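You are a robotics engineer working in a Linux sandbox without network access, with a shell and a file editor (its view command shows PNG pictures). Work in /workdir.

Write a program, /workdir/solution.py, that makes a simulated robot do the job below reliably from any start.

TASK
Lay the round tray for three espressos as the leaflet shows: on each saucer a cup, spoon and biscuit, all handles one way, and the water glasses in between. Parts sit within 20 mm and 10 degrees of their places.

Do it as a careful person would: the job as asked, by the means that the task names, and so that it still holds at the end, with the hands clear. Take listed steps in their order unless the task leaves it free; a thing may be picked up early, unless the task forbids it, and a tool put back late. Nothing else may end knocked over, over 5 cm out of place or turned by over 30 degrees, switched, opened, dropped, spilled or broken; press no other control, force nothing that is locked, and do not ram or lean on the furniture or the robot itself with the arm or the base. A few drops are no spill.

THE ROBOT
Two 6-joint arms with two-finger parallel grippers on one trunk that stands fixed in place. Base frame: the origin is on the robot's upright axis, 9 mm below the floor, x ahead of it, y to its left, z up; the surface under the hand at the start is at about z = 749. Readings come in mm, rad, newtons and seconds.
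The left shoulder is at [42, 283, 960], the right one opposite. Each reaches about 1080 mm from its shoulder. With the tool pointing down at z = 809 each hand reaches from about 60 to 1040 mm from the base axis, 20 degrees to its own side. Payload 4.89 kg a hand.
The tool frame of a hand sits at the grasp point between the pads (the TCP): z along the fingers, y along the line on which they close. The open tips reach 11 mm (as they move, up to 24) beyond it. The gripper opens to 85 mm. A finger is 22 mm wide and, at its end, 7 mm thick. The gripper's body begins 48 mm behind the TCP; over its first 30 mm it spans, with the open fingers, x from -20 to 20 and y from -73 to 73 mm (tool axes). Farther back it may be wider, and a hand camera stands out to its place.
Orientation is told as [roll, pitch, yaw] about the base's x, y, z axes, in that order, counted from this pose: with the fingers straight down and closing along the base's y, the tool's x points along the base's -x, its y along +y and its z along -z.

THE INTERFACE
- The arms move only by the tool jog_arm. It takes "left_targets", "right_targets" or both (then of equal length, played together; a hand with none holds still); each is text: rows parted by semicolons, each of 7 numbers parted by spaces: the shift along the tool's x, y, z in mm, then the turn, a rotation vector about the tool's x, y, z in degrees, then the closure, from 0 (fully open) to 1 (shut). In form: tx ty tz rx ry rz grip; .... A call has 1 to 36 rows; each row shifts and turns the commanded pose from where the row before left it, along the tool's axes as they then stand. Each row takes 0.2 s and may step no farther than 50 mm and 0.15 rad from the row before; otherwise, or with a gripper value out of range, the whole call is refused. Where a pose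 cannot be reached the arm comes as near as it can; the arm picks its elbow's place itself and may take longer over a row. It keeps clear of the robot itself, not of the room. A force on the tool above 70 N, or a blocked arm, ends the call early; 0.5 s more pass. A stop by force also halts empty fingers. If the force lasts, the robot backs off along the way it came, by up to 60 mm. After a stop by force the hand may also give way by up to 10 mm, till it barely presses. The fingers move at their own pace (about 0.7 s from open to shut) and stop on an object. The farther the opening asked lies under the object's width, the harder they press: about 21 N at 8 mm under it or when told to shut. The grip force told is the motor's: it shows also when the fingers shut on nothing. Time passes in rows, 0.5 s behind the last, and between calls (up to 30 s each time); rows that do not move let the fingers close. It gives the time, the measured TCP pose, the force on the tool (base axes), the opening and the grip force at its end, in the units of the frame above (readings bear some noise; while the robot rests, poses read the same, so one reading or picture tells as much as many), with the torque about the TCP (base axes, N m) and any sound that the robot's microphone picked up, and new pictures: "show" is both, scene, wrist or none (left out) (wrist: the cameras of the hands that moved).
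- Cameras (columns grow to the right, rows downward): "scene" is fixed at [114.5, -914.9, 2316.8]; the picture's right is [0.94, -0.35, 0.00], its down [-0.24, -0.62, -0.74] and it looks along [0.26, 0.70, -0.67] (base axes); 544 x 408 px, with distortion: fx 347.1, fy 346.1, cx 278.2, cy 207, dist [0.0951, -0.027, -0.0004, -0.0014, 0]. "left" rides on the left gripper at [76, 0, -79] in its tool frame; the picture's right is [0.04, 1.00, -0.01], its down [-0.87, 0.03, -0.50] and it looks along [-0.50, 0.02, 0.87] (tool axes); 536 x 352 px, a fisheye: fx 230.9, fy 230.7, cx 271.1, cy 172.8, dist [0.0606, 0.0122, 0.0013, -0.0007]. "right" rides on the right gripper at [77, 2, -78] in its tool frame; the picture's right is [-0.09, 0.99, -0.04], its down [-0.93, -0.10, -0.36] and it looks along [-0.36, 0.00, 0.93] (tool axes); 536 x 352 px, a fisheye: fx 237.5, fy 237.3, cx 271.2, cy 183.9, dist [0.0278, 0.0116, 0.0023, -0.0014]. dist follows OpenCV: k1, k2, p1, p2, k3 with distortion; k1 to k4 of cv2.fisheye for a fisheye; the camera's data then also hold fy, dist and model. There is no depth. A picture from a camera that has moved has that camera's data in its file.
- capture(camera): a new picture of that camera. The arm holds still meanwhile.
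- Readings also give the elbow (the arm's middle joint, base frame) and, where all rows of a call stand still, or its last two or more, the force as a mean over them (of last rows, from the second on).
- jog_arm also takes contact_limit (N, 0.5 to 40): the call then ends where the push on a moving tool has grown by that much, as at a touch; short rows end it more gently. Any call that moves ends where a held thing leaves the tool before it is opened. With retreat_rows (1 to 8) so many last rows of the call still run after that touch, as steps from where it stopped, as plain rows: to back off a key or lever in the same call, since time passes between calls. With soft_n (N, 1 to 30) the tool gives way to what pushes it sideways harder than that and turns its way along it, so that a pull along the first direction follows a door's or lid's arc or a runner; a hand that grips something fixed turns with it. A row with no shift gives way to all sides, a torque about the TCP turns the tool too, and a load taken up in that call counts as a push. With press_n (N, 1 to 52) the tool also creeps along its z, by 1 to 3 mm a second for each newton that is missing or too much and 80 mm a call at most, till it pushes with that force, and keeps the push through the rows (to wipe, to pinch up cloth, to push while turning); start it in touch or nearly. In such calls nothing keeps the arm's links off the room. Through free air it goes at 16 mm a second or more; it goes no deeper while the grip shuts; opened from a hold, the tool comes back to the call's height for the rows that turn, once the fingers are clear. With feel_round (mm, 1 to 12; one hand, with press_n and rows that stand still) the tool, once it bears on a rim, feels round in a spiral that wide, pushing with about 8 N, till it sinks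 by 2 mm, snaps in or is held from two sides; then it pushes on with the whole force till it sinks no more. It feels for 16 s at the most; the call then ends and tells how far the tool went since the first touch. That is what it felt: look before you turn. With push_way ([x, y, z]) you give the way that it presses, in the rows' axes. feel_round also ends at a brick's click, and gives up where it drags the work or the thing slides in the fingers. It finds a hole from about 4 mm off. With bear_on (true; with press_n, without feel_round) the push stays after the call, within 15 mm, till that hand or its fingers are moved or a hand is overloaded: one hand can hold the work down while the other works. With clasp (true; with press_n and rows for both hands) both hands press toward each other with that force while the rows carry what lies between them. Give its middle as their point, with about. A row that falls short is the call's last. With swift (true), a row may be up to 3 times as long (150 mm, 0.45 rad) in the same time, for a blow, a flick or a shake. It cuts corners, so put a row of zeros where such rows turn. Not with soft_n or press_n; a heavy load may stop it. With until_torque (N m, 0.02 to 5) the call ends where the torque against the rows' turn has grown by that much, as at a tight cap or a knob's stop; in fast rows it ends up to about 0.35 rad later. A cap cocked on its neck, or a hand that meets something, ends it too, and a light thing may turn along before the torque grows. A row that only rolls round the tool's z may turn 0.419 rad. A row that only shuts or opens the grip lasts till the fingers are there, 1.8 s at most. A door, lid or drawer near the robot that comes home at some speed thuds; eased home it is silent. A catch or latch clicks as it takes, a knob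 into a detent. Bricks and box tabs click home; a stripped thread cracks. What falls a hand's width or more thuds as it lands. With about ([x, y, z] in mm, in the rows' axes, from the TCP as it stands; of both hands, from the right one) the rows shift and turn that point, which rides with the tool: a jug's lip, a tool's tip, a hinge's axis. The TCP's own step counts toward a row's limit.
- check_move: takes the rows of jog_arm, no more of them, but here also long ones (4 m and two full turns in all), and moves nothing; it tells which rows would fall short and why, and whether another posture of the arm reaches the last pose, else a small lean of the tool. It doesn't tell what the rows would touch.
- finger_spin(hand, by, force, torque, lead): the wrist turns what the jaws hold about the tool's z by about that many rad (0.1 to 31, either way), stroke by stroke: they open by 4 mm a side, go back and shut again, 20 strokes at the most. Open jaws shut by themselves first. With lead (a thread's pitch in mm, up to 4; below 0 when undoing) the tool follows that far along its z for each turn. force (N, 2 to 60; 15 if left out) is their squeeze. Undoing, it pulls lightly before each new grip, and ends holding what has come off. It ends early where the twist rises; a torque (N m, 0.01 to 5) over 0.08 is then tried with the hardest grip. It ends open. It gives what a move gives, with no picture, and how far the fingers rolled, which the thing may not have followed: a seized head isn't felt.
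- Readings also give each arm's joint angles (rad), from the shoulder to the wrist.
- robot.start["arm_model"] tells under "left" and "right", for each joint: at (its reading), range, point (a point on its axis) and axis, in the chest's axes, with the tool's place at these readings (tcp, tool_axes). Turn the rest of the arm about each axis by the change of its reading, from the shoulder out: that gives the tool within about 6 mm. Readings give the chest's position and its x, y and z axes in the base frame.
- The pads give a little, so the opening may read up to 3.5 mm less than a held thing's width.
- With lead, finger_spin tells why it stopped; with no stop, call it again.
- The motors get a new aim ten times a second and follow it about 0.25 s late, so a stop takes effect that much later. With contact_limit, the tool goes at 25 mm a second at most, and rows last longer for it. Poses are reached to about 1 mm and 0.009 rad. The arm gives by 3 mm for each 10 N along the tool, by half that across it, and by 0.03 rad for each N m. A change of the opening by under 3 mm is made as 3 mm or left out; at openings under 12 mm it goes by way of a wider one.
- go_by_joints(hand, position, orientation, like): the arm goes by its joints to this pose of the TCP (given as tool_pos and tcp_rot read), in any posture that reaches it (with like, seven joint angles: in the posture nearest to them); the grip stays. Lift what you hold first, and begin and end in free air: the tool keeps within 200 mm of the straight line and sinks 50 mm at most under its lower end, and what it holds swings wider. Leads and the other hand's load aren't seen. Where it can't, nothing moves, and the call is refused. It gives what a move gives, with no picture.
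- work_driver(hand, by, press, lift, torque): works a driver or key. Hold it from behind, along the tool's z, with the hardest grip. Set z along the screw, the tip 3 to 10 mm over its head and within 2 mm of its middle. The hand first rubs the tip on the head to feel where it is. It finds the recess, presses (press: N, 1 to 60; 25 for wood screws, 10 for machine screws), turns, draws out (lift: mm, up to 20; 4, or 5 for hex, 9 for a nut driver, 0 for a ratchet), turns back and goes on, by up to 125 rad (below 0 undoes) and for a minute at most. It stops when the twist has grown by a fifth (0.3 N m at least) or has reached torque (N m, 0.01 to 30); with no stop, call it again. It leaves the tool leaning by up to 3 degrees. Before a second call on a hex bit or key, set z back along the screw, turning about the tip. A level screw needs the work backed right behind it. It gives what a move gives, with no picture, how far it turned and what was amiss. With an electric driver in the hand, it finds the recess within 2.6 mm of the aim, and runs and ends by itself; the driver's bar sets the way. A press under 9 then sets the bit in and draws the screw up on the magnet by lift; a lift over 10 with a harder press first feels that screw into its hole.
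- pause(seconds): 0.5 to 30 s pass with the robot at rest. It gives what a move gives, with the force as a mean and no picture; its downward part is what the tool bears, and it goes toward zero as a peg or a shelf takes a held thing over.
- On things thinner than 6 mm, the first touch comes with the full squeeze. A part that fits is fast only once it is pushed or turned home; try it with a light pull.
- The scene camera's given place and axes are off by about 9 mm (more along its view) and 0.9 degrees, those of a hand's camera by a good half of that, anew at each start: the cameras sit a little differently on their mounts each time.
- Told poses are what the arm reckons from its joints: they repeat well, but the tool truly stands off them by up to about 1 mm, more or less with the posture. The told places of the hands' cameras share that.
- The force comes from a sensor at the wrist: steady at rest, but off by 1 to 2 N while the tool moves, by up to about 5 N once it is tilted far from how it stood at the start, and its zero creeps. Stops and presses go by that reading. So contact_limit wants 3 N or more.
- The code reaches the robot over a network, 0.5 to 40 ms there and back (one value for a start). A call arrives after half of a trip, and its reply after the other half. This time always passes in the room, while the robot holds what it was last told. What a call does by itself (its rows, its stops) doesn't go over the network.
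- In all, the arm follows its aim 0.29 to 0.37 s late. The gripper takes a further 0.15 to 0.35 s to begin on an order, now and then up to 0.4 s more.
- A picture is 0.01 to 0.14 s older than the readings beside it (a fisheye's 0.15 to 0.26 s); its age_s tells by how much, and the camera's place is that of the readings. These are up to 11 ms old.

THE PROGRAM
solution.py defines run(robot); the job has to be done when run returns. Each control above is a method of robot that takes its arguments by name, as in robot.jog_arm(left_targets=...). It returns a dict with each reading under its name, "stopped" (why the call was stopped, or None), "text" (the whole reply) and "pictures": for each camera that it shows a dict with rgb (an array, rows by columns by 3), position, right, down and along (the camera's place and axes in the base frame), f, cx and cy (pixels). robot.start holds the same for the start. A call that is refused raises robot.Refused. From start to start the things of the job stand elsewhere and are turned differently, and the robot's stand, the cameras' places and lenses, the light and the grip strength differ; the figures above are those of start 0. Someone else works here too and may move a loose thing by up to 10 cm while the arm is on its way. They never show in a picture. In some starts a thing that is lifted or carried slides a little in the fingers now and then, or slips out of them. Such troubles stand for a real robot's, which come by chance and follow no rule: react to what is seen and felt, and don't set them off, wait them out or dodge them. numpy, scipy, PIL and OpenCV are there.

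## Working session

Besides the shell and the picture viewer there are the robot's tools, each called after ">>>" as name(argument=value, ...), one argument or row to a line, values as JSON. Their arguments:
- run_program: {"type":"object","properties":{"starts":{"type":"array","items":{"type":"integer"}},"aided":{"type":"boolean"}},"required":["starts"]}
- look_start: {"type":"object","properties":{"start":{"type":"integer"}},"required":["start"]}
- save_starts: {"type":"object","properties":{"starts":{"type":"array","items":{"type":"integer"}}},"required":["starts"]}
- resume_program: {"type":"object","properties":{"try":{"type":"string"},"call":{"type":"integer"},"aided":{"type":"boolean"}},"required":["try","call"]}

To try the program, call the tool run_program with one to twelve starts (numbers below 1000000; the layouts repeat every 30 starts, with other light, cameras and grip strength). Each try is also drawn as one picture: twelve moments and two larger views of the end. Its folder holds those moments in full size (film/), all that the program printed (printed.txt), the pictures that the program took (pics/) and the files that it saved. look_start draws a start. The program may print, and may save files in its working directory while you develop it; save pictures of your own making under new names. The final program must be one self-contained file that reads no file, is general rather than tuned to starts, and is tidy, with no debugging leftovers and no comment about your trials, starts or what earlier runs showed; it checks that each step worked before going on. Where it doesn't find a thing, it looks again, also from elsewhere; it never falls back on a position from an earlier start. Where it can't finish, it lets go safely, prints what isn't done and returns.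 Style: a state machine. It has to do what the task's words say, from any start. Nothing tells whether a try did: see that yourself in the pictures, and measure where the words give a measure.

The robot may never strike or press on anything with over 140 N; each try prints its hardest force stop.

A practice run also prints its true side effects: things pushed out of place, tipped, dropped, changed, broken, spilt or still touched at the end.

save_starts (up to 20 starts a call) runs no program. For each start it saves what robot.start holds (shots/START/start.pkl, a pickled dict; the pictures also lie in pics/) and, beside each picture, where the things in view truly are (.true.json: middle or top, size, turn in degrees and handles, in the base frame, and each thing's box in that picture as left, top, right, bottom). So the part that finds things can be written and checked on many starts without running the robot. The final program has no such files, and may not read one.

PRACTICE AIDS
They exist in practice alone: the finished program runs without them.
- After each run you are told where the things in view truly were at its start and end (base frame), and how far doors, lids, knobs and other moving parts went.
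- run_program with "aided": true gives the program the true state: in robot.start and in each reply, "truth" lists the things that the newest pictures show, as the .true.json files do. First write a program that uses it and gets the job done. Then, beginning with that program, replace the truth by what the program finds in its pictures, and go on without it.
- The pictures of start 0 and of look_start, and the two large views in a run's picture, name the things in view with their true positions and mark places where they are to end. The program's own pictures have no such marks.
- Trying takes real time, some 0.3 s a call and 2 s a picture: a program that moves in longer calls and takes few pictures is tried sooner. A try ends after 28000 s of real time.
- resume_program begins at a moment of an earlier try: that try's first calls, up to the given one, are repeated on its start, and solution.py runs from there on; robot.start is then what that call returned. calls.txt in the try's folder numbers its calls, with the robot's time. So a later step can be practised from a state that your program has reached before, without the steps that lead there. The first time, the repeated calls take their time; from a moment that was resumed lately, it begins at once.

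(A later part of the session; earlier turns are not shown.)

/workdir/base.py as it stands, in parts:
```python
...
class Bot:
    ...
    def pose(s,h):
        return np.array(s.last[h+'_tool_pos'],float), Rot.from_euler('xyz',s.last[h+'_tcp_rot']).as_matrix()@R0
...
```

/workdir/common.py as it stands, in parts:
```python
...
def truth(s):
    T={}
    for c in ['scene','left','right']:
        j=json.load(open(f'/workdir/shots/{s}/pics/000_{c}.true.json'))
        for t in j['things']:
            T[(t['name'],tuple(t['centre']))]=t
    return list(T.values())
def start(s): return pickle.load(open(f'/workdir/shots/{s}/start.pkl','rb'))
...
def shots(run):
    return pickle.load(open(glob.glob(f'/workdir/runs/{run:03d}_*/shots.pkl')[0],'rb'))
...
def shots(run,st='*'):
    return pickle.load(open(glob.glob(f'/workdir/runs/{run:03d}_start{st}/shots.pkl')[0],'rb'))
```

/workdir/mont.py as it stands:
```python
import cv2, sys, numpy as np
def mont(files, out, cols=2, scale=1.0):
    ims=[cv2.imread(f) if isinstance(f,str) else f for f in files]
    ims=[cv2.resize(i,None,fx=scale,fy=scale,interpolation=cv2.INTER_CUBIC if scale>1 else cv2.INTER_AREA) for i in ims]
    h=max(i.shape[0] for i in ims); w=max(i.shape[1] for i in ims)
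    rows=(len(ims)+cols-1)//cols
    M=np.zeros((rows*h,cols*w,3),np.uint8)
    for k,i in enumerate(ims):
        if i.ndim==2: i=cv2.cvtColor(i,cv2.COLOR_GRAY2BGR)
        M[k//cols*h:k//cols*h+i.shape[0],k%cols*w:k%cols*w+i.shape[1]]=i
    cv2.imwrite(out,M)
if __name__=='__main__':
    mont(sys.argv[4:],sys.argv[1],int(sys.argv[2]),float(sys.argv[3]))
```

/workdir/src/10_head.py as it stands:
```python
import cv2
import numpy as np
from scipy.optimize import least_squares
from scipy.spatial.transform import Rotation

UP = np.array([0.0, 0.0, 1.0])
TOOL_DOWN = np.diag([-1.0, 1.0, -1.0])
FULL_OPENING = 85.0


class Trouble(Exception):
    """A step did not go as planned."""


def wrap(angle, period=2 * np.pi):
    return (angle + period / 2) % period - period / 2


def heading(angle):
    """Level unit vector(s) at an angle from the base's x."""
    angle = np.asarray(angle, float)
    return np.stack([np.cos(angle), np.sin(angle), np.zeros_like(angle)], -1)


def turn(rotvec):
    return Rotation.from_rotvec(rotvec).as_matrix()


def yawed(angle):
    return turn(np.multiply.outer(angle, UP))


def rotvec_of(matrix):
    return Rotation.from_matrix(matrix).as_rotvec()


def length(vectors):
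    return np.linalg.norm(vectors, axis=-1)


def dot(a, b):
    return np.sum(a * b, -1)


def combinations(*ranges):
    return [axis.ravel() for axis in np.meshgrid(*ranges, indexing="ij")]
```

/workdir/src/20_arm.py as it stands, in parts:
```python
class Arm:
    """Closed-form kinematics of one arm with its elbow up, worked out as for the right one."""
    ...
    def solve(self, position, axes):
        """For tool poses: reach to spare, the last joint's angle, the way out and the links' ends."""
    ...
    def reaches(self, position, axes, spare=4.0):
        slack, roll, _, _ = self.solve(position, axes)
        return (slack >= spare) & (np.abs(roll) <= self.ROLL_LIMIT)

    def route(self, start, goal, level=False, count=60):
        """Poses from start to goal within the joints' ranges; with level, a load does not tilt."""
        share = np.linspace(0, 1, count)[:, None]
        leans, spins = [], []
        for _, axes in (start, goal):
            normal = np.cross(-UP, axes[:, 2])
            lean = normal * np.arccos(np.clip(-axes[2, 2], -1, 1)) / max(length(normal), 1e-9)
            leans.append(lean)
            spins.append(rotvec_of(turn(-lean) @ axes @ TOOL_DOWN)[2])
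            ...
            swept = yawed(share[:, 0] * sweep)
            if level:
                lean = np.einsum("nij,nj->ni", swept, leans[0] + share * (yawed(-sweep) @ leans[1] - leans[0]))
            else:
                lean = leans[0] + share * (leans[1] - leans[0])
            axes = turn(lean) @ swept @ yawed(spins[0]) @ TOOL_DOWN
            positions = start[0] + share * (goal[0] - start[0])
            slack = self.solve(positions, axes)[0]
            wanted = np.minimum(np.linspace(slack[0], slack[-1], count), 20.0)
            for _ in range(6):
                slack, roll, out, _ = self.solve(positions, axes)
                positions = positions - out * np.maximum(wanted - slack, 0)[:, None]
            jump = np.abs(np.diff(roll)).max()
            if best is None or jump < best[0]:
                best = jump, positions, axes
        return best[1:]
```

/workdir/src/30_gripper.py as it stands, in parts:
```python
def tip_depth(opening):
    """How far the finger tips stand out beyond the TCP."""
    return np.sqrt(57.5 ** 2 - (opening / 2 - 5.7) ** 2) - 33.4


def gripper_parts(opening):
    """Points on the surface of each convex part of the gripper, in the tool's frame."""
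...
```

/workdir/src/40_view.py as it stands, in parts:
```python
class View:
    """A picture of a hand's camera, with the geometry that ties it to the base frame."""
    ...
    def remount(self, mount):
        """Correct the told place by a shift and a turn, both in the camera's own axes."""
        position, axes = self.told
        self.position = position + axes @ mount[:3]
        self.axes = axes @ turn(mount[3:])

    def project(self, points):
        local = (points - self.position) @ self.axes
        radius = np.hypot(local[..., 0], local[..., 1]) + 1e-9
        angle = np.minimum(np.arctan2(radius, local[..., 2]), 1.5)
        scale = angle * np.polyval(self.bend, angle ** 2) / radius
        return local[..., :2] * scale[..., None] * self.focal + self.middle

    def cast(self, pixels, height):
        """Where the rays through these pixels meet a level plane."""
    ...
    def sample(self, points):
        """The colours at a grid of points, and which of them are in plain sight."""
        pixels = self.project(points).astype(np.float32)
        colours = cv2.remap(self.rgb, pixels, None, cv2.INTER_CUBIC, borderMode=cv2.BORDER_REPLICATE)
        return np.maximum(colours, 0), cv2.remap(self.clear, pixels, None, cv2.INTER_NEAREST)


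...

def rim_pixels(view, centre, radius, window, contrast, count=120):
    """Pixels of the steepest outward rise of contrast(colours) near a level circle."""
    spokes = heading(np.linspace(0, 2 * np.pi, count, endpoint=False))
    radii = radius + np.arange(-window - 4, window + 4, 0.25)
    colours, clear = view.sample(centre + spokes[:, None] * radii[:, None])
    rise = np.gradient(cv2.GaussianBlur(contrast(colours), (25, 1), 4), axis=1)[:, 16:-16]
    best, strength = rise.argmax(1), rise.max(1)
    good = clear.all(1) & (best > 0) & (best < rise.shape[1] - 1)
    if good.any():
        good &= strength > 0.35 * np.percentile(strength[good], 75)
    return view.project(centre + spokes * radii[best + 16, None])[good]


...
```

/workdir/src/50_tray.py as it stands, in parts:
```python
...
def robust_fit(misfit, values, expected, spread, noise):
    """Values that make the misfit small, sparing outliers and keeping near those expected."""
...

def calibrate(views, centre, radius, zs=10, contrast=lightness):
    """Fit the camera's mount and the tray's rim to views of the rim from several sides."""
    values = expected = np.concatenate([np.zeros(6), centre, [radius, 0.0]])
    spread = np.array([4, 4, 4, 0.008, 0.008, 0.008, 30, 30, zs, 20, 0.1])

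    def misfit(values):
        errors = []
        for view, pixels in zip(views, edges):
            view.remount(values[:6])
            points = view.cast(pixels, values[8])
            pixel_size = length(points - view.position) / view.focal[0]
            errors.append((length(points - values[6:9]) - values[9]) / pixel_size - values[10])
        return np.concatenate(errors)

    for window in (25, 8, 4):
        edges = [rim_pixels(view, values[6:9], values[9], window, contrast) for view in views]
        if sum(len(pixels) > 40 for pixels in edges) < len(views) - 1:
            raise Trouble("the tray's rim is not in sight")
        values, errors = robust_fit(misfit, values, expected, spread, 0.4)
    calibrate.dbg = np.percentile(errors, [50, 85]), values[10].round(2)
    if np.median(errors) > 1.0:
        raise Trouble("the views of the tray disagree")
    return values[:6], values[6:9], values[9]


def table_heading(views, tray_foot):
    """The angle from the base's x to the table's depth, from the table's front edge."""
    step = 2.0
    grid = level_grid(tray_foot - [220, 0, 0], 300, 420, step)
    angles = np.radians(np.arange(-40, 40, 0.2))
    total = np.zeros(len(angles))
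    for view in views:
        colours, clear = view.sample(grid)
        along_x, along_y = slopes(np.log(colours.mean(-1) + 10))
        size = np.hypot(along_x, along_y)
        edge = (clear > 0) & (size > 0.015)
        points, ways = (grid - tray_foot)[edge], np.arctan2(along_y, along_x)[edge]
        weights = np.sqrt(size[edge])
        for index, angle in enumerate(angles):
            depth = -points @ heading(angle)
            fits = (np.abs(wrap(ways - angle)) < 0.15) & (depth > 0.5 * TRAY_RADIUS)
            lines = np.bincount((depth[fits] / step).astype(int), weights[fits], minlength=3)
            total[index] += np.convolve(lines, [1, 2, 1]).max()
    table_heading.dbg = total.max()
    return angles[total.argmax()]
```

View /workdir/v/a.png

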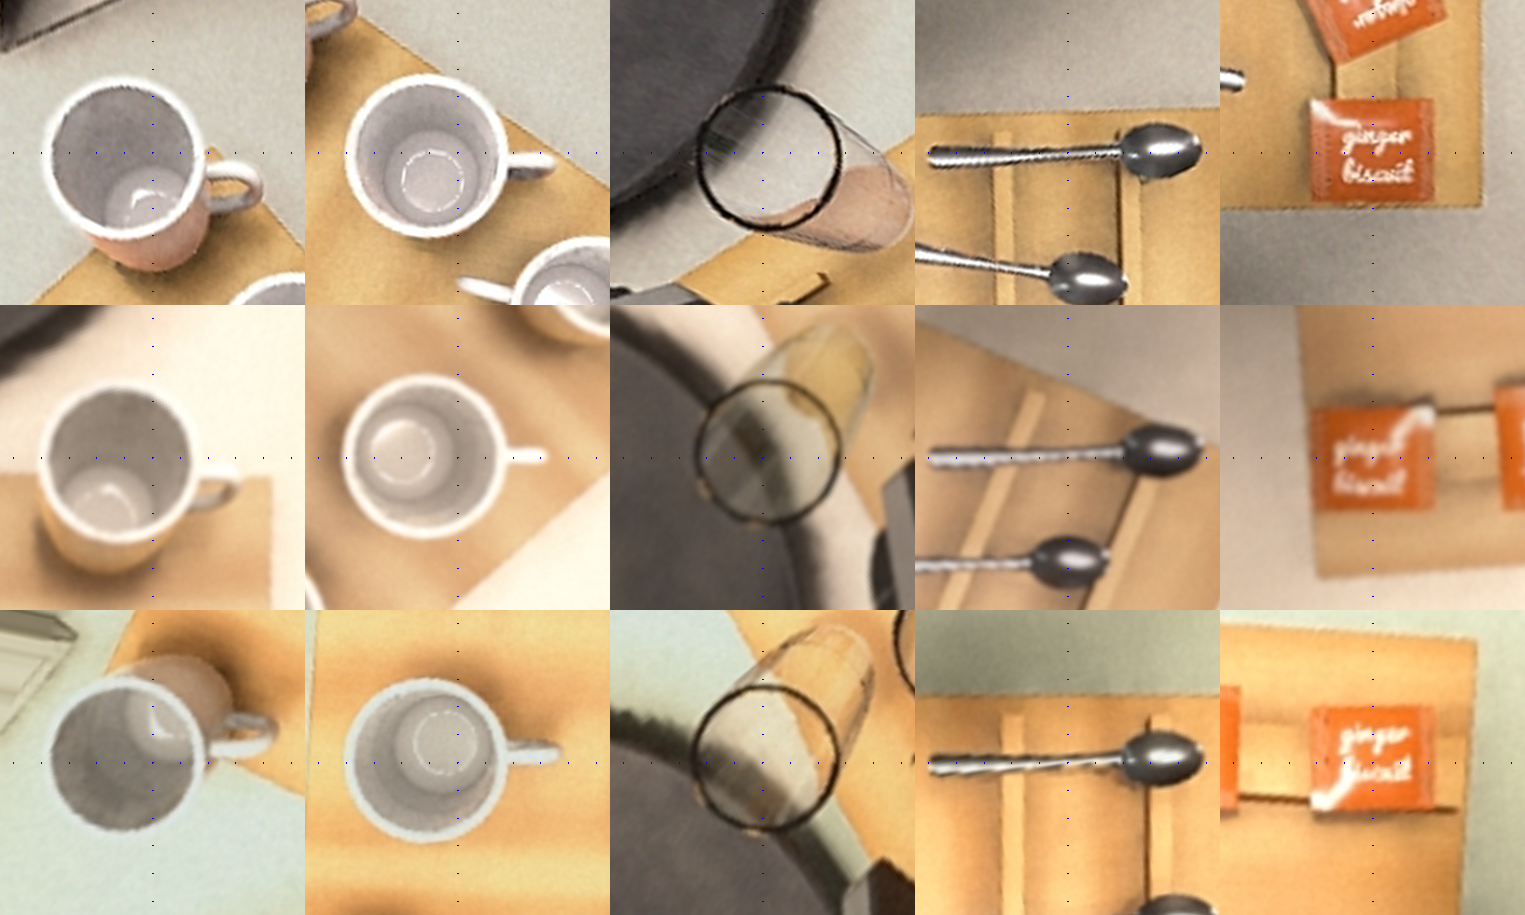

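```bash
cd /workdir && python - <<'E'
from common import *
for s in range(30): print(s,[t['yaw'] for t in truth(s) if 'biscuit' in t['name']],end=' | ')
print()
import glob
for f in sorted(glob.glob('runs/00[1-8]*')): print(f,len(glob.glob(f+'/pics/*.png')))
E
ls -la v
```

```text
0 [-166.0, 102.0, 100.0] | 1 [101.0, 85.0, -88.0] | 2 [99.0, -79.0, 16.0] | 3 [71.0, 71.0, 71.0] | 4 [89.0, 89.0, 177.0] | 5 [-116.0, 76.0, -108.0] | 6 [90.0, 90.0, 90.0] | 7 [23.0, 112.0, 110.0] | 8 [168.0, -179.0, 79.0] | 9 [93.0, -101.0, 83.0] | 10 [111.0, 111.0, 116.0] | 11 [70.0, -19.0, 70.0] | 12 [88.0, 88.0, 88.0] | 13 [-162.0, 108.0, -70.0] | 14 [-107.0, -107.0, 83.0] | 15 [15.0, 109.0, 18.0] | 16 [94.0, -174.0, 94.0] | 17 [90.0, 90.0, 90.0] | 18 [65.0, 85.0, -82.0] | 19 [-66.0, -66.0, -66.0] | 20 [97.0, 97.0, -170.0] | 21 [91.0, -178.0, 91.0] | 22 [-91.0, -91.0, -91.0] | 23 [-82.0, 121.0, 128.0] | 24 [92.0, 91.0, 92.0] | 25 [-92.0, -101.0, -92.0] | 26 [93.0, 93.0, 93.0] | 27 [92.0, 92.0, 92.0] | 28 [89.0, 178.0, 89.0] | 29 [-106.0, 79.0, 77.0] | 
runs/003_start4 3
runs/004_start4 7
runs/005_start4 15
runs/006_start2 14
runs/006_start4 14
runs/007_start4 9
runs/008_start4 19
total 6284
drwxr-xr-x 2 agent agent    4096 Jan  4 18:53 .
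drwxr-xr-x 8 agent agent    4096 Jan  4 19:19 ..
-rw-r--r-- 1 agent agent 1581578 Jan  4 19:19 a.png
-rw-r--r-- 1 agent agent 3510579 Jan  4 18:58 b.png
-rw-r--r-- 1 agent agent 1325792 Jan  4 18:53 plan.png
```

```bash
cd /workdir && python -c "
import cv2
i=cv2.imread('v/plan.png'); print(i.shape); cv2.imwrite('v/a.png',cv2.resize(i,None,fx=900/i.shape[1],fy=900/i.shape[1],interpolation=cv2.INTER_AREA))"
```

```text
(1200, 1200, 3)
```

View /workdir/v/a.png

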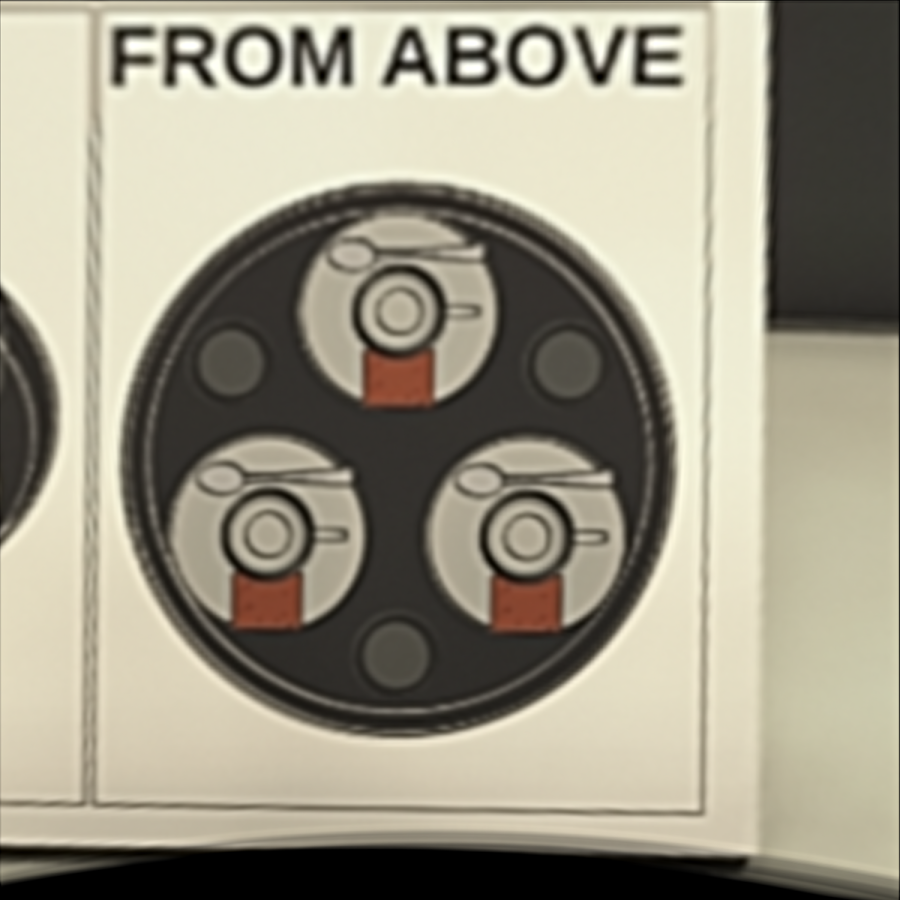

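```bash
cd /workdir && python - <<'E'
s=open('src/10_head.py').read()
s=s.replace('''FULL_OPENING = 85.0
''','''FULL_OPENING = 85.0

# The tray at its nominal size; heights count from the table.
TRAY_RADIUS, TRAY_FLOOR, TRAY_RIM = 175.0, 5.0, 23.5
BOARD_TOP = 10.0
''')
open('src/10_head.py','w').write(s)

s=open('src/20_arm.py').read()
s=s.replace('''    def route(self''','''    def drawn_in(self, position, axes, spare=6.0):
        """The position, moved toward the shoulder as far as it takes to reach it."""
        for _ in range(6):
            slack, _, out, _ = self.solve(position, axes)
            position = position - out * np.maximum(spare - slack, 0)[..., None]
        return position

    def route(self''')
a=s.index('            wanted = np.minimum'); b=s.index('            if best is None')
s=s[:a]+'''            positions = self.drawn_in(positions, axes, np.minimum(slack[0] + share[:, 0] * (slack[-1] - slack[0]), 20))
            jump = np.abs(np.diff(self.solve(positions, axes)[1])).max()
'''+s[b:]
s=s.replace('def route(self, start, goal, level=False, count=60):','def route(self, start, goal, level, count):')
open('src/20_arm.py','w').write(s)

s=open('src/40_view.py').read()
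s=s[:s.index('\n\ndef rim_pixels')]
open('src/40_view.py','w').write(s)

s=open('src/50_tray.py').read()
a=s.index('def calibrate'); b=s.index('def table_heading')
s=s[:a]+'''def rim_pixels(view, centre, radius, window):
    """Pixels on the tray's outline, where the camera looks out over its rim."""
    spokes = heading(np.linspace(0, 2 * np.pi, 120, endpoint=False))
    radii = radius + np.arange(-window - 4, window + 4, 0.25)
    colours, clear = view.sample(centre + spokes[:, None] * radii[:, None])
    rise = np.gradient(cv2.GaussianBlur(colours.mean(-1), (25, 1), 4), axis=1)[:, 16:-16]
    best, strength = rise.argmax(1), rise.max(1)
    points = centre + spokes * radii[best + 16, None]
    good = clear.all(1) & (best > 0) & (best < rise.shape[1] - 1) & (dot(points - view.position, spokes) > 0)
    if good.any():
        good &= strength > 0.45 * np.percentile(strength[good], 75)
    return view.project(points)[good]


def calibrate(views, centre, radius, height_spread):
    """Fit the camera's mount and the tray's rim to views of the rim from several sides."""
    values = expected = np.concatenate([np.zeros(6), centre, [radius, 0.0]])
    spread = np.array([4, 4, 10, 0.008, 0.008, 0.008, 30, 30, height_spread, 20, 0.15])

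    def misfit(values):
        errors = []
        for view, pixels in zip(views, edges):
            view.remount(values[:6])
            points = view.cast(pixels, values[8])
            pixel_size = length(points - view.position) / view.focal[0]
            errors.append((length(points - values[6:9]) - values[9]) / pixel_size - values[10])
        return np.concatenate(errors)

    for window in (30, 10, 5):
        edges = [rim_pixels(view, values[6:9], values[9], window) for view in views]
        if sum(len(pixels) > 30 for pixels in edges) < len(views) - 1:
            raise Trouble("the tray's rim is not in sight")
        values, errors = robust_fit(misfit, values, expected, spread, 0.3)
    if np.median(errors) > 1.0:
        raise Trouble("the views of the tray disagree")
    return values[:6], values[6:9], values[9]


'''+s[b:]
s=s.replace("    table_heading.dbg = total.max()\n","")
open('src/50_tray.py','w').write(s)
E
cat > src/45_hand.py <<'E'


class Hand:
    """One arm with its gripper and its camera."""

    def __init__(self, robot, side):
        self.robot, self.side, self.reading = robot, side, robot.start
        self.arm = Arm(robot.start["arm_model"][side], np.array(robot.start["chest position"]))
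        self.opening = FULL_OPENING
        self.mount = np.zeros(6)
        self.eye = (np.array(robot.start["pictures"][side]["position"]) - self.position) @ self.axes
        self.home = self.arm.base * [1, 1.9, 1] + [400, 0, 130]

    @property
    def position(self):
        return np.array(self.reading[self.side + "_tool_pos"], float)

    @property
    def axes(self):
        return Rotation.from_euler("xyz", self.reading[self.side + "_tcp_rot"]).as_matrix() @ TOOL_DOWN

    @property
    def width(self):
        return self.reading[self.side + "_gripper_width"]

    def jog(self, steps, **options):
        """Play steps of shift and turn; tells why they were stopped, if so."""
        closure = 1 - self.opening / FULL_OPENING
        for first in range(0, len(steps), 36):
            rows = "; ".join(" ".join(f"{value:.4f}" for value in (*step, closure)) for step in steps[first:first + 36])
            self.reading = self.robot.jog_arm(**{self.side + "_targets": rows}, **options)
            if self.reading["stopped"]:
                break
        return self.reading["stopped"]

    def steps_to(self, position, axes, pace, level):
        """Steps to a pose that start and end gently; pace is the share of the top speed."""
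        positions, frames = self.arm.route((self.position, self.axes), (position, axes), level, 800)
        effort = np.maximum(length(np.diff(positions, axis=0)) / 46,
                            length(rotvec_of(frames[1:] @ frames[:-1].transpose(0, 2, 1))) / 0.135)
        effort = np.append(0, np.cumsum(effort + 1e-9)) / pace
        count = int(np.ceil(effort[-1])) + 2
        speeds = np.minimum(np.minimum(np.arange(count) + 1, count - np.arange(count)), 3)
        marks = np.append(0, np.cumsum(speeds)) * effort[-1] / speeds.sum()
        stops = np.round(np.interp(marks, effort, np.arange(len(effort)))).astype(int)
        return [[*(positions[b] - positions[a]) @ frames[a], *np.degrees(rotvec_of(frames[a].T @ frames[b]))]
                for a, b in zip(stops, stops[1:])]

    def move(self, position, axes, pace=1.0, level=False):
        """Go through free air."""
        stopped = self.jog(self.steps_to(position, axes, pace, level) + [np.zeros(6)])
        if stopped or length(self.position - position) > 12:
            raise Trouble(f"the {self.side} hand did not arrive: {stopped or 'out of reach'}")

    def feel(self, position, axes, force=4.0):
        """Go slowly until something is touched; tells how much of the way is left."""
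        self.jog(self.steps_to(position, axes, 0.08, True), contact_limit=force)
        return length(self.position - position)

    def grip(self, opening):
        self.opening = float(np.clip(opening, 0, FULL_OPENING))
        self.jog(np.zeros((2, 6)))
        return self.width

    def park(self):
        if length(self.position - self.home) > 20:
            self.move(self.home, TOOL_DOWN)

    def view(self):
        picture = self.robot.capture(camera=self.side)["pictures"][self.side]
        return View(picture, self.position, self.axes, min(self.width, FULL_OPENING), self.mount)

    def look(self, target, distance, lean=(0, 0), roll=None, aside=0.0):
        """View a point from above, along a line that leans forward and to the left as nearly as asked."""
        leans = np.radians(np.arange(-45, 46, 5))
        forward, left, spin = combinations(leans, leans, np.radians(np.arange(0, 360, 15)))
        sight = turn(np.stack([left, -forward, 0 * spin], -1))
        axes = sight @ yawed(spin) @ turn([0, 0.28, 0]) @ turn([aside, 0, 0]) @ TOOL_DOWN
        positions = target + distance * sight[:, :, 2] - axes @ self.eye
        rolls = self.arm.solve(positions, axes)[1]
        if roll is None:
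            cost = 0.04 * np.abs(rolls - self.arm.solve(self.position, self.axes)[1])
        else:
            cost = 0.3 * np.abs(rolls - roll)
        cost += np.hypot(forward - lean[0], 3 * (left - lean[1]))
        cost[~self.arm.reaches(positions, axes, 15)] = np.inf
        best = cost.argmin()
        if np.isinf(cost[best]):
            raise Trouble(f"the {self.side} hand cannot look there")
        self.opening = FULL_OPENING
        self.move(positions[best], axes[best])
        return self.view()

    def bulk(self, positions, axes, opening):
        """Middles and radii of balls that cover the gripper, the camera and the wrist in these poses."""
        gripper = np.concatenate(gripper_parts(opening))
        local = np.concatenate([gripper, [self.eye + [5, 0, -15], [0, 0, -170], [0, 0, -205]]])
        elbow, cuff, knuckle, centre = np.moveaxis(self.arm.solve(positions, axes)[3], -2, 0)
        wrist = np.stack([0.8 * cuff + 0.2 * elbow, cuff, knuckle, centre], -2)
        middles = np.concatenate([positions[:, None] + local @ axes.transpose(0, 2, 1), wrist], 1)
        return middles, np.concatenate([np.zeros(len(gripper)), [32, 45, 45, 55, 70, 70, 70]])
E
cat > src/60_things.py <<'E'


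class Thing:
    """A part, or a place for one. Its position is the middle of its foot; measures are nominal.

    symmetry: in how many turns it looks the same.
    POSTS: upright cylinders that cover it, as (x, y, top, radius, slope of a hollow top).
    pinch, bite: the point that the fingers take, and how far their tips go beyond it.
    width, room: its width there, and how much wider the fingers open around it.
    azimuths, tilts, crosses: the hand's allowed turn about the upright, about the line on which
    the fingers close, and across that line, in degrees.
    span, sag: how far it stands out, and how far it hangs down when carried.
    """

    symmetry, bite, crosses, sag, drop, slide = 1, 0.0, [0], 0.0, 0.5, 0.0
    squeeze = 10.0

    def __init__(self, position, yaw, size):
        self.position, self.yaw, self.size = np.array(position, float), yaw, size

    def at(self, points):
        return self.position + self.size * np.asarray(points, float) @ yawed(self.yaw).T

    def posts(self):
        posts = np.array(self.POSTS, float)
        return np.column_stack([self.at(posts[:, :3]), self.size * posts[:, 3], posts[:, 4]])

    def in_the_way(self):
        """Those of its posts that the hand which takes it has to keep off."""
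        return np.zeros((0, 5))

    def offset(self, other):
        """The level distance and the angle from another one."""
        return (length((self.position - other.position)[:2]),
                abs(wrap(self.yaw - other.yaw, 2 * np.pi / self.symmetry)))

    @property
    def opening(self):
        return self.size * self.width + self.room

    def grasps(self):
        """Tool poses in its own frame, and how awkward each is."""
        azimuth, tilt, cross, flip = np.radians(combinations(self.azimuths, self.tilts, self.crosses, [0, 180]))
        axes = Rotation.from_euler("ZYX", np.column_stack([azimuth, -tilt, cross])).as_matrix()
        axes = axes @ yawed(flip) @ TOOL_DOWN
        tips = self.size * np.array(self.pinch) + self.bite * axes[:, :, 2]
        if not self.bite:
            # A flat thing is taken by the lower corner of the tips.
            tips = tips + heading(azimuth) * (7 * np.tanh(3 * tilt))[:, None] + np.outer(11 * np.sin(tilt), UP)
        return tips - tip_depth(self.size * self.width) * axes[:, :, 2], axes, tilt ** 2 + 4 * (cross - np.mean(cross)) ** 2


class Saucer(Thing):
    name, symmetry, span, sag, drop, slide = "saucer", 48, 63, 42, 4.0, 30.0
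    POSTS = [(0, 0, 18, 63, 0.19)]
    pinch, bite, width, room = (0, -57.5, 20.5), 11.3, 6, 12
    azimuths, tilts, crosses = [0], [0], [48]


class Spoon(Thing):
    name, span = "spoon", 50
    POSTS = [(34, 0, 9, 13, 0)] + [(x, 0, 9, 4, 0) for x in range(-46, 20, 8)]
    pinch, width, room = (0, 0, 2), 5, 13
    azimuths, tilts, crosses = [0, 180], [0, 10, 20, 30], range(-24, 25, 4)


class Biscuit(Thing):
    name, symmetry, span = "biscuit", 2, 29
    POSTS = [(0, 0, 9, 19, 0)] + [(x, y, 8, 9, 0) for x in (-14, 14) for y in (-11, 0, 11)]
    pinch, width, room = (0, 0, 1.5), 44, 14
    azimuths, tilts = [90, 270], range(0, 46, 5)
    squeeze = 5.0


class Cup(Thing):
    name, span = "cup", 45
    POSTS = [(0, 0, 55, 29, 0), (33, 0, 49, 5, 0), (40, 0, 49, 5, 0), (47, 0, 46, 5, 0)]
    pinch, bite, width, room = (0, 0, 46), 10, 58, 12
    azimuths, tilts = range(0, 360, 10), range(0, 61, 5)

    def in_the_way(self):
        return self.posts()[1:]


class Glass(Thing):
    name, symmetry, span = "glass", 48, 27
    POSTS = [(0, 0, 75, 27, 0)]
    pinch, bite, width, room = (0, 0, 64), 10, 53, 14
    azimuths, tilts = [0], range(0, 61, 5)


ORDER = (Saucer, Spoon, Biscuit, Cup, Glass)
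E
cat > src/70_plan.py <<'E'


Plan = namedtuple("Plan", "cost hand thing place pick put")


def gaps(middles, radii, posts):
    """For each pose and post, the least gap between the post and the pose's balls."""
    least = np.full((len(middles), len(posts)), np.inf)
    low, high = middles.min(0) - radii[:, None], middles.max(0) + radii[:, None]
    for index, (x, y, top, radius, slope) in enumerate(posts):
        near = (low[:, 2] < top + 30) & (np.maximum(low[:, :2] - [x, y], [x, y] - high[:, :2]).max(1) < radius + 30)
        if near.any():
            points = middles[:, near]
            aside = np.hypot(points[..., 0] - x, points[..., 1] - y) - radius
            above = points[..., 2] - top - slope * np.minimum(aside, 0)
            gap = np.hypot(np.maximum(aside, 0), np.maximum(above, 0)) + np.minimum(np.maximum(aside, above), 0)
            least[:, index] = (gap - radii[near]).min(1)
    return least


def rate_grasps(hand, thing, posts):
    """For each grasp of a thing where it stands: its cost and the tool's pose."""
    offsets, frames, awkward = thing.grasps()
    turns = yawed(thing.yaw + np.arange(thing.symmetry) * 2 * np.pi / thing.symmetry)
    positions, axes = thing.position + offsets @ turns.transpose(0, 2, 1), turns[:, None] @ frames
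    slack, roll, out, _ = hand.arm.solve(positions, axes)
    cost = (awkward + 0.3 * np.maximum(1 - slack / 30, 0) ** 2 + 0.004 * roll ** 2
            + 1.5 * np.maximum(-dot(axes[..., 2], out), 0) ** 2)
    able = hand.arm.reaches(positions, axes) & hand.arm.reaches(positions + 30 * UP, axes)
    cost[~able] = np.inf
    if able.any():
        posts = np.concatenate([posts, thing.in_the_way()])
        gap = np.min([gaps(*hand.bulk((positions - back * axes[..., 2])[able], axes[able], thing.opening), posts)
                      for back in {0, thing.slide}], 0)
        cost[able] += np.where(gap.min(1) > -2, np.sum(np.maximum(1 - gap / 10, 0) ** 2 + np.maximum(-gap, 0), 1), np.inf)
    best = cost.argmin(0), np.arange(len(offsets))
    return cost[best], positions[best], axes[best]


def plan_move(hands, thing, place, posts):
    """The best way to bring a thing to a place in one grasp; it costs infinity if there is none."""
    plans = []
    for hand in hands:
        pick_cost, *picks = rate_grasps(hand, thing, posts)
        put_cost, *puts = rate_grasps(hand, place, posts) if np.isfinite(pick_cost).any() else (pick_cost, *picks)
        cost = pick_cost + put_cost
        best = cost.argmin()
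        plans.append(Plan(cost[best], hand, thing, place, (picks[0][best], picks[1][best]), (puts[0][best], puts[1][best])))
    return min(plans, key=lambda plan: plan.cost)
E
sed -i 's/^import cv2$/from collections import namedtuple\n\nimport cv2/' src/10_head.py
cat > t5.py <<'E'
import sys,time
from common import truth,start
for f in ['10_head','20_arm','30_gripper','40_view','45_hand','50_tray','60_things','70_plan']: exec(open(f'src/{f}.py').read())
np.set_printoptions(precision=1,suppress=True,linewidth=200)
class R: pass
def conv(t,s):
    for K in ORDER:
        if K.name in t['name']:
            p=np.array(t['centre'][:2]+[t['foot_top_z'][0]]); y=np.radians(t['yaw'])
            if K is Cup: p-=11*s*heading(y)
            return K(p,y,s)
for st in range(30):
    r=R(); r.start=start(st); H=[Hand(r,s) for s in ('left','right')]
    T=truth(st); tr=[t for t in T if 'tray' in t['name']][0]; s=tr['size'][0]/350
    th=[c for c in (conv(t,s) for t in T) if c]
    bs=sorted([t.position for t in th if type(t) is Biscuit],key=lambda p:p[0]); d=bs[-1]-bs[0]; hd=np.arctan2(d[1],d[0])
    tray=Thing(tr['centre'][:2]+[tr['foot_top_z'][0]],hd,s)
    base=np.array([[*tray.at([0,0,26]),175*s,1.15],[*tray.at([0,0,5]),3000,0]])
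    done=[]; line=f'{st} h{np.degrees(hd):.0f} n{len(th)} '; t0=time.time()
    for K in ORDER:
        for a in ([0,120,-120] if K is not Glass else [60,-60,180]):
            c=heading(np.radians(a))*(122.5 if K is Glass else 91)+[0,0,5]
            off,y={Spoon:([36.5,-4,14],90),Biscuit:([-46,0,17],90),Cup:([0,0,10.7],-90)}.get(K,([0,0,0],0))
            pl=K(tray.at(c+off),hd+np.radians(y),s)
            ps=[plan_move(H,t,pl,np.concatenate([base]+[o.posts() for o in th+done if o is not t])) for t in th if type(t) is K]
            if not ps: continue
            p=min(ps,key=lambda p:p.cost); th.remove(p.thing); done.append(pl)
            line+=f'{p.hand.side[0]}{p.cost:.1f}/{np.degrees(np.arccos(-p.put[1][2,2])):.0f} '
        line+='| '
    print(line,round(time.time()-t0))
E
python t5.py
```

```text
0 h10 n15 l1.3/48 r1.3/48 l1.3/48 | l1.0/21 r0.9/8 r1.1/16 | r0.5/0 r0.3/5 r0.3/5 | r0.3/20 r0.4/25 r0.6/30 | l0.0/0 r0.0/0 r0.0/5 |  2
1 h1 n15 l0.8/48 l0.8/48 l0.8/48 | l1.0/16 r0.8/8 r0.8/8 | r0.5/5 r0.3/5 r0.3/5 | r0.7/30 r0.2/15 r0.3/20 | l0.0/0 r0.0/0 r0.0/0 |  2
2 h10 n15 l2.3/48 r2.3/48 l2.3/48 | r0.9/8 r0.9/8 r0.9/8 | r0.4/5 r0.4/5 r0.4/5 | r0.2/15 r0.4/10 r0.5/25 | l0.0/0 r0.0/0 r0.0/0 |  2
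3 h-19 n15 l1.1/48 l1.1/48 l1.1/48 | r0.8/8 r0.9/8 r0.9/13 | r0.3/5 r0.3/5 r1.7/20 | r0.0/0 r0.0/0 r0.0/0 | r0.1/5 r0.0/0 l0.3/20 |  2
4 h-2 n15 l1.1/48 l1.1/48 l1.1/48 | r0.9/13 r0.8/8 r0.8/8 | r0.3/5 r0.3/5 r0.3/5 | r0.0/5 r0.1/5 r0.1/5 | l0.0/0 r0.0/nan r0.0/0 |  2
5 h-9 n15 l0.7/48 l0.7/48 l0.7/48 | r0.8/8 r0.8/8 r0.8/8 | r0.3/5 r0.3/5 r0.3/5 | r0.0/5 r0.2/10 r0.0/5 | r0.1/10 r0.0/0 l0.9/35 |  1
6 h0 n15 r1.1/48 l1.1/48 l1.1/48 | r0.9/8 r0.8/8 r1.0/16 | r0.3/5 r0.3/5 r1.8/35 | r0.0/0 r0.0/0 r0.0/0 | r0.0/0 r0.0/0 l0.1/15 |  2
7 h22 n15 l0.8/48 l0.8/48 l0.8/48 | l0.8/13 l0.8/13 r0.8/8 | r0.7/15 r0.3/5 r1.2/35 | r1.6/45 r0.9/35 r0.8/30 | l0.0/0 r0.1/15 r0.0/5 |  2
8 h-11 n15 l2.0/48 l2.0/48 l2.0/48 | r0.9/8 r0.9/8 r0.9/8 | r0.4/5 r0.4/5 r0.4/5 | r0.0/0 r0.0/0 r0.0/5 | r0.0/5 r0.0/0 l0.1/15 |  2
9 h-4 n15 l0.9/48 l0.9/48 l1.0/48 | r0.8/8 r0.8/8 r1.0/13 | r0.3/5 r0.3/5 r0.7/15 | r0.0/0 r0.0/0 r0.0/5 | r0.0/5 r0.0/0 l0.1/15 |  2
10 h21 n15 l1.8/48 r1.8/48 l1.8/48 | l0.9/13 r0.9/8 r0.9/8 | r0.6/5 r0.4/5 r0.4/10 | r1.2/40 r0.3/20 r0.4/20 | l0.0/nan r0.0/5 r0.0/5 |  2
11 h-20 n15 l1.0/48 l1.0/48 l1.0/48 | r0.8/8 r0.8/8 r0.8/8 | r0.3/5 r0.3/5 r0.3/5 | r0.0/0 r0.0/0 r0.0/0 | r0.0/5 r0.0/nan l0.4/20 |  2
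12 h-2 n15 l0.7/48 l0.7/48 l0.7/48 | r0.8/8 r0.8/8 r0.9/13 | r0.3/5 r0.3/5 r0.3/5 | r0.0/5 r0.0/5 r0.1/10 | l0.0/5 r0.0/0 r0.0/0 |  2
13 h18 n15 l0.8/48 r0.8/48 l0.8/48 | l1.3/31 r0.8/8 r0.8/8 | r0.5/5 r0.3/5 r0.3/5 | r0.5/20 r0.7/30 r0.9/35 | l0.0/0 r0.0/5 r0.0/5 |  2
14 h-21 n15 r0.8/48 l0.8/48 l0.8/48 | r0.9/13 r0.8/8 r0.8/13 | r0.3/5 r0.3/5 r0.8/20 | r0.0/5 r0.0/5 r0.1/10 | r0.1/15 r0.0/0 l0.3/20 |  2
15 h19 n15 l2.0/48 l2.0/48 l2.0/48 | l0.9/13 l0.9/13 l0.9/8 | r0.7/15 r0.4/5 r0.4/5 | l0.3/20 r0.5/25 r0.9/30 | l0.0/0 l0.0/5 r0.0/5 |  2
16 h4 n15 l1.7/48 l1.7/48 l1.7/48 | l0.9/13 r0.9/8 r0.9/13 | r0.5/0 r0.4/10 r0.4/5 | r0.3/20 r0.3/15 r0.3/20 | l0.0/0 r0.0/0 r0.0/0 |  2
17 h0 n15 l0.8/48 l0.8/48 l0.8/48 | r1.1/16 r0.9/8 r0.8/8 | r0.5/0 r0.3/5 r1.4/30 | r0.1/15 r0.9/15 r0.2/15 | l0.0/0 r0.0/0 r0.0/0 |  1
18 h-7 n15 l0.8/48 l0.8/48 l0.8/48 | r0.8/8 r0.8/8 r1.0/16 | r0.3/5 r0.3/5 r0.8/15 | r0.0/0 r0.0/0 r0.0/5 | r0.0/5 r0.0/0 l0.6/30 |  2
19 h24 n15 l0.8/48 r0.8/48 l0.8/48 | l0.8/8 l0.8/13 l1.2/23 | r0.6/15 r0.3/5 r0.8/20 | l0.4/25 r0.6/15 r0.4/20 | l0.0/0 l0.1/10 r0.0/0 |  2
20 h6 n15 l0.9/48 l0.9/48 l0.9/48 | l0.8/13 r0.8/8 r0.8/13 | r0.5/10 r0.3/5 r0.3/5 | r0.6/25 r0.4/25 r0.9/35 | l0.0/0 r0.0/5 r0.0/5 |  1
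21 h1 n15 l0.7/48 l0.7/48 l0.7/48 | r1.0/13 r0.8/8 r0.9/16 | r0.3/5 r0.4/10 r0.3/5 | r0.1/15 r0.0/5 r0.1/10 | l0.1/10 r0.0/0 r0.0/0 |  2
22 h-1 n15 l1.1/48 l1.1/48 l1.1/48 | l0.9/13 r0.9/13 r1.0/16 | r0.6/15 r0.5/0 r1.0/25 | r0.6/25 r1.4/40 r0.2/15 | l0.0/0 r0.0/5 r0.0/5 |  2
23 h5 n15 l0.9/48 l0.9/48 l0.9/48 | l0.8/13 r0.9/8 r0.9/13 | r0.5/10 r0.3/5 r0.3/5 | r3.3/30 r0.7/25 r0.7/30 | l0.0/0 r0.0/5 r0.0/5 |  2
24 h2 n15 l0.9/48 l0.9/48 l0.9/48 | l1.0/13 r0.8/8 r0.8/8 | r0.5/5 r0.3/5 r0.9/25 | r0.5/20 r0.0/5 r0.1/5 | l0.0/0 r0.0/0 r0.0/0 |  2
25 h-2 n15 l0.8/48 l0.8/48 l0.8/48 | r0.9/13 r0.8/8 r2.0/25 | r0.3/5 r0.3/5 r1.3/35 | r0.1/10 r0.0/5 r0.1/5 | l0.1/10 r0.0/0 r0.0/0 |  2
26 h3 n15 l1.1/48 l1.1/48 l1.1/48 | l1.1/21 r0.9/13 r1.1/16 | r0.6/15 r0.3/5 r1.1/30 | r3.9/40 r0.5/20 r0.5/25 | l0.0/0 r0.0/5 r0.0/0 |  1
27 h2 n15 l0.9/48 l0.9/48 r0.9/48 | r1.0/13 r0.8/8 r0.8/8 | r0.4/5 r0.3/5 r0.3/5 | r0.1/10 r0.0/0 r0.0/5 | l0.0/5 r0.0/0 r0.0/nan |  2
28 h-1 n15 l0.9/48 l0.9/48 l0.9/48 | l0.8/13 r0.8/8 r0.8/13 | r0.3/5 r0.5/15 r0.3/5 | r0.1/10 r0.0/5 r0.1/10 | l0.0/0 r0.0/nan r0.0/0 |  2
29 h-13 n15 l1.1/48 l1.1/48 l1.1/48 | r0.8/8 r0.9/8 r0.9/8 | r0.3/5 r0.3/5 r0.3/5 | r0.0/0 r0.0/nan r0.0/5 | l0.0/5 r0.0/0 r0.0/0 |  2/workdir/t5.py:28: RuntimeWarning: invalid value encountered in arccos
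  line+=f'{p.hand.side[0]}{p.cost:.1f}/{np.degrees(np.arccos(-p.put[1][2,2])):.0f} '
```

```bash
cd /workdir && cat > t6.py <<'E'
import pickle,glob
from common import truth
for f in ['10_head','20_arm','30_gripper','40_view','50_tray']: exec(open(f'src/{f}.py').read())
for f in sorted(glob.glob('runs/009*/shots.pkl')+glob.glob('runs/010*/shots.pkl')):
    S=pickle.load(open(f,'rb'))
    V=lambda s,m=np.zeros(6):View(s['pic'],*s['pose'],s['opening'],m)
    T=list({(t['name'],tuple(t['centre'])):t for s in S for t in s['truth']}.values())
    tr=[t for t in T if 'tray' in t['name']][0]; tc=np.array(tr['centre'][:2]+[tr['foot_top_z'][0]])
    print(f,[np.degrees(table_heading([V(s) for s in S if s['tag']=='cal' and s['cam']==h],tc)).round(1) for h in ('left','right')],[(t['name'][-7:],t['yaw']) for t in T if not any(k in t['name'] for k in('cup','glass','saucer'))])
print(set(t['name'] for s in range(30) for t in truth(s)))
for s in range(30): print(s,[t['yaw'] for t in truth(s) if 'tray' in t['name']],end=' ')
E
python t6.py; python - <<'E'
import pickle,cv2,sys
sys.path.insert(0,'/workdir')
from mont import mont
o=[]
for s in (37,44,45):
    S=pickle.load(open(f'/workdir/runs/010_start{s}/shots.pkl','rb')); o.append(S[0]['pic']['rgb'][...,::-1].copy())
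mont(o,'/workdir/v/a.png',3)
E
```

```text
runs/009_start30/shots.pkl [np.float64(5.6), np.float64(5.4)] [('ar tray', -94.0), ('e spoon', 100.0), ('biscuit', -166.0), ('e spoon', 103.0), ('biscuit', 102.0), ('e spoon', 116.0), ('biscuit', 100.0)]
runs/009_start31/shots.pkl [np.float64(-1.0), np.float64(-2.0)] [('ar tray', -170.0), ('e spoon', 85.0), ('biscuit', 101.0), ('e spoon', 85.0), ('biscuit', 85.0), ('e spoon', 85.0), ('biscuit', -88.0), ('h board', -80.0), ('leaflet', -107.0), ('h board', -95.0)]
runs/010_start35/shots.pkl [np.float64(-13.2), np.float64(-13.4)] [('ar tray', -87.0), ('e spoon', 81.0), ('biscuit', -116.0), ('e spoon', 79.0), ('biscuit', 76.0), ('e spoon', 75.0), ('biscuit', -108.0)]
runs/010_start37/shots.pkl [np.float64(9.0), np.float64(8.8)] [('ar tray', -80.0), ('e spoon', 112.0), ('biscuit', 23.0), ('e spoon', 108.0), ('biscuit', 112.0), ('e spoon', 112.0), ('biscuit', 110.0)]
runs/010_start44/shots.pkl [np.float64(-11.2), np.float64(-11.0)] [('ar tray', -99.0), ('e spoon', 87.0), ('biscuit', -107.0), ('e spoon', 69.0), ('biscuit', -107.0), ('e spoon', 81.0), ('biscuit', 83.0)]
runs/010_start45/shots.pkl [np.float64(9.6), np.float64(9.8)] [('ar tray', -77.0), ('e spoon', 132.0), ('biscuit', 15.0), ('e spoon', 132.0), ('biscuit', 109.0), ('e spoon', 148.0), ('biscuit', 18.0), ('h board', -71.0)]
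runs/010_start53/shots.pkl [np.float64(10.6), np.float64(12.4)] [('ar tray', -60.0), ('e spoon', 97.0), ('biscuit', -82.0), ('e spoon', 88.0), ('biscuit', 122.0), ('e spoon', 94.0), ('biscuit', 128.0)]
runs/010_start58/shots.pkl [np.float64(-4.6), np.float64(-5.0)] [('ar tray', -112.0), ('e spoon', 89.0), ('biscuit', 89.0), ('e spoon', 88.0), ('biscuit', 178.0), ('e spoon', 66.0), ('biscuit', 89.0), ('h board', -91.0)]
{'demitasse cup', 'small water glass', 'demitasse spoon', 'round bar tray', 'small saucer', 'wrapped ginger biscuit'}
0 [-94.0] 1 [-170.0] 2 [-83.0] 3 [-106.0] 4 [-112.0] 5 [-87.0] 6 [-88.0] 7 [-80.0] 8 [-86.0] 9 [-104.0] 10 [-81.0] 11 [-91.0] 12 [-73.0] 13 [-71.0] 14 [-99.0] 15 [-77.0] 16 [-104.0] 17 [-89.0] 18 [-85.0] 19 [-73.0] 20 [-90.0] 21 [-97.0] 22 [-84.0] 23 [-60.0] 24 [-98.0] 25 [-84.0] 26 [-74.0] 27 [-94.0] 28 [-112.0] 29 [-105.0] 
```

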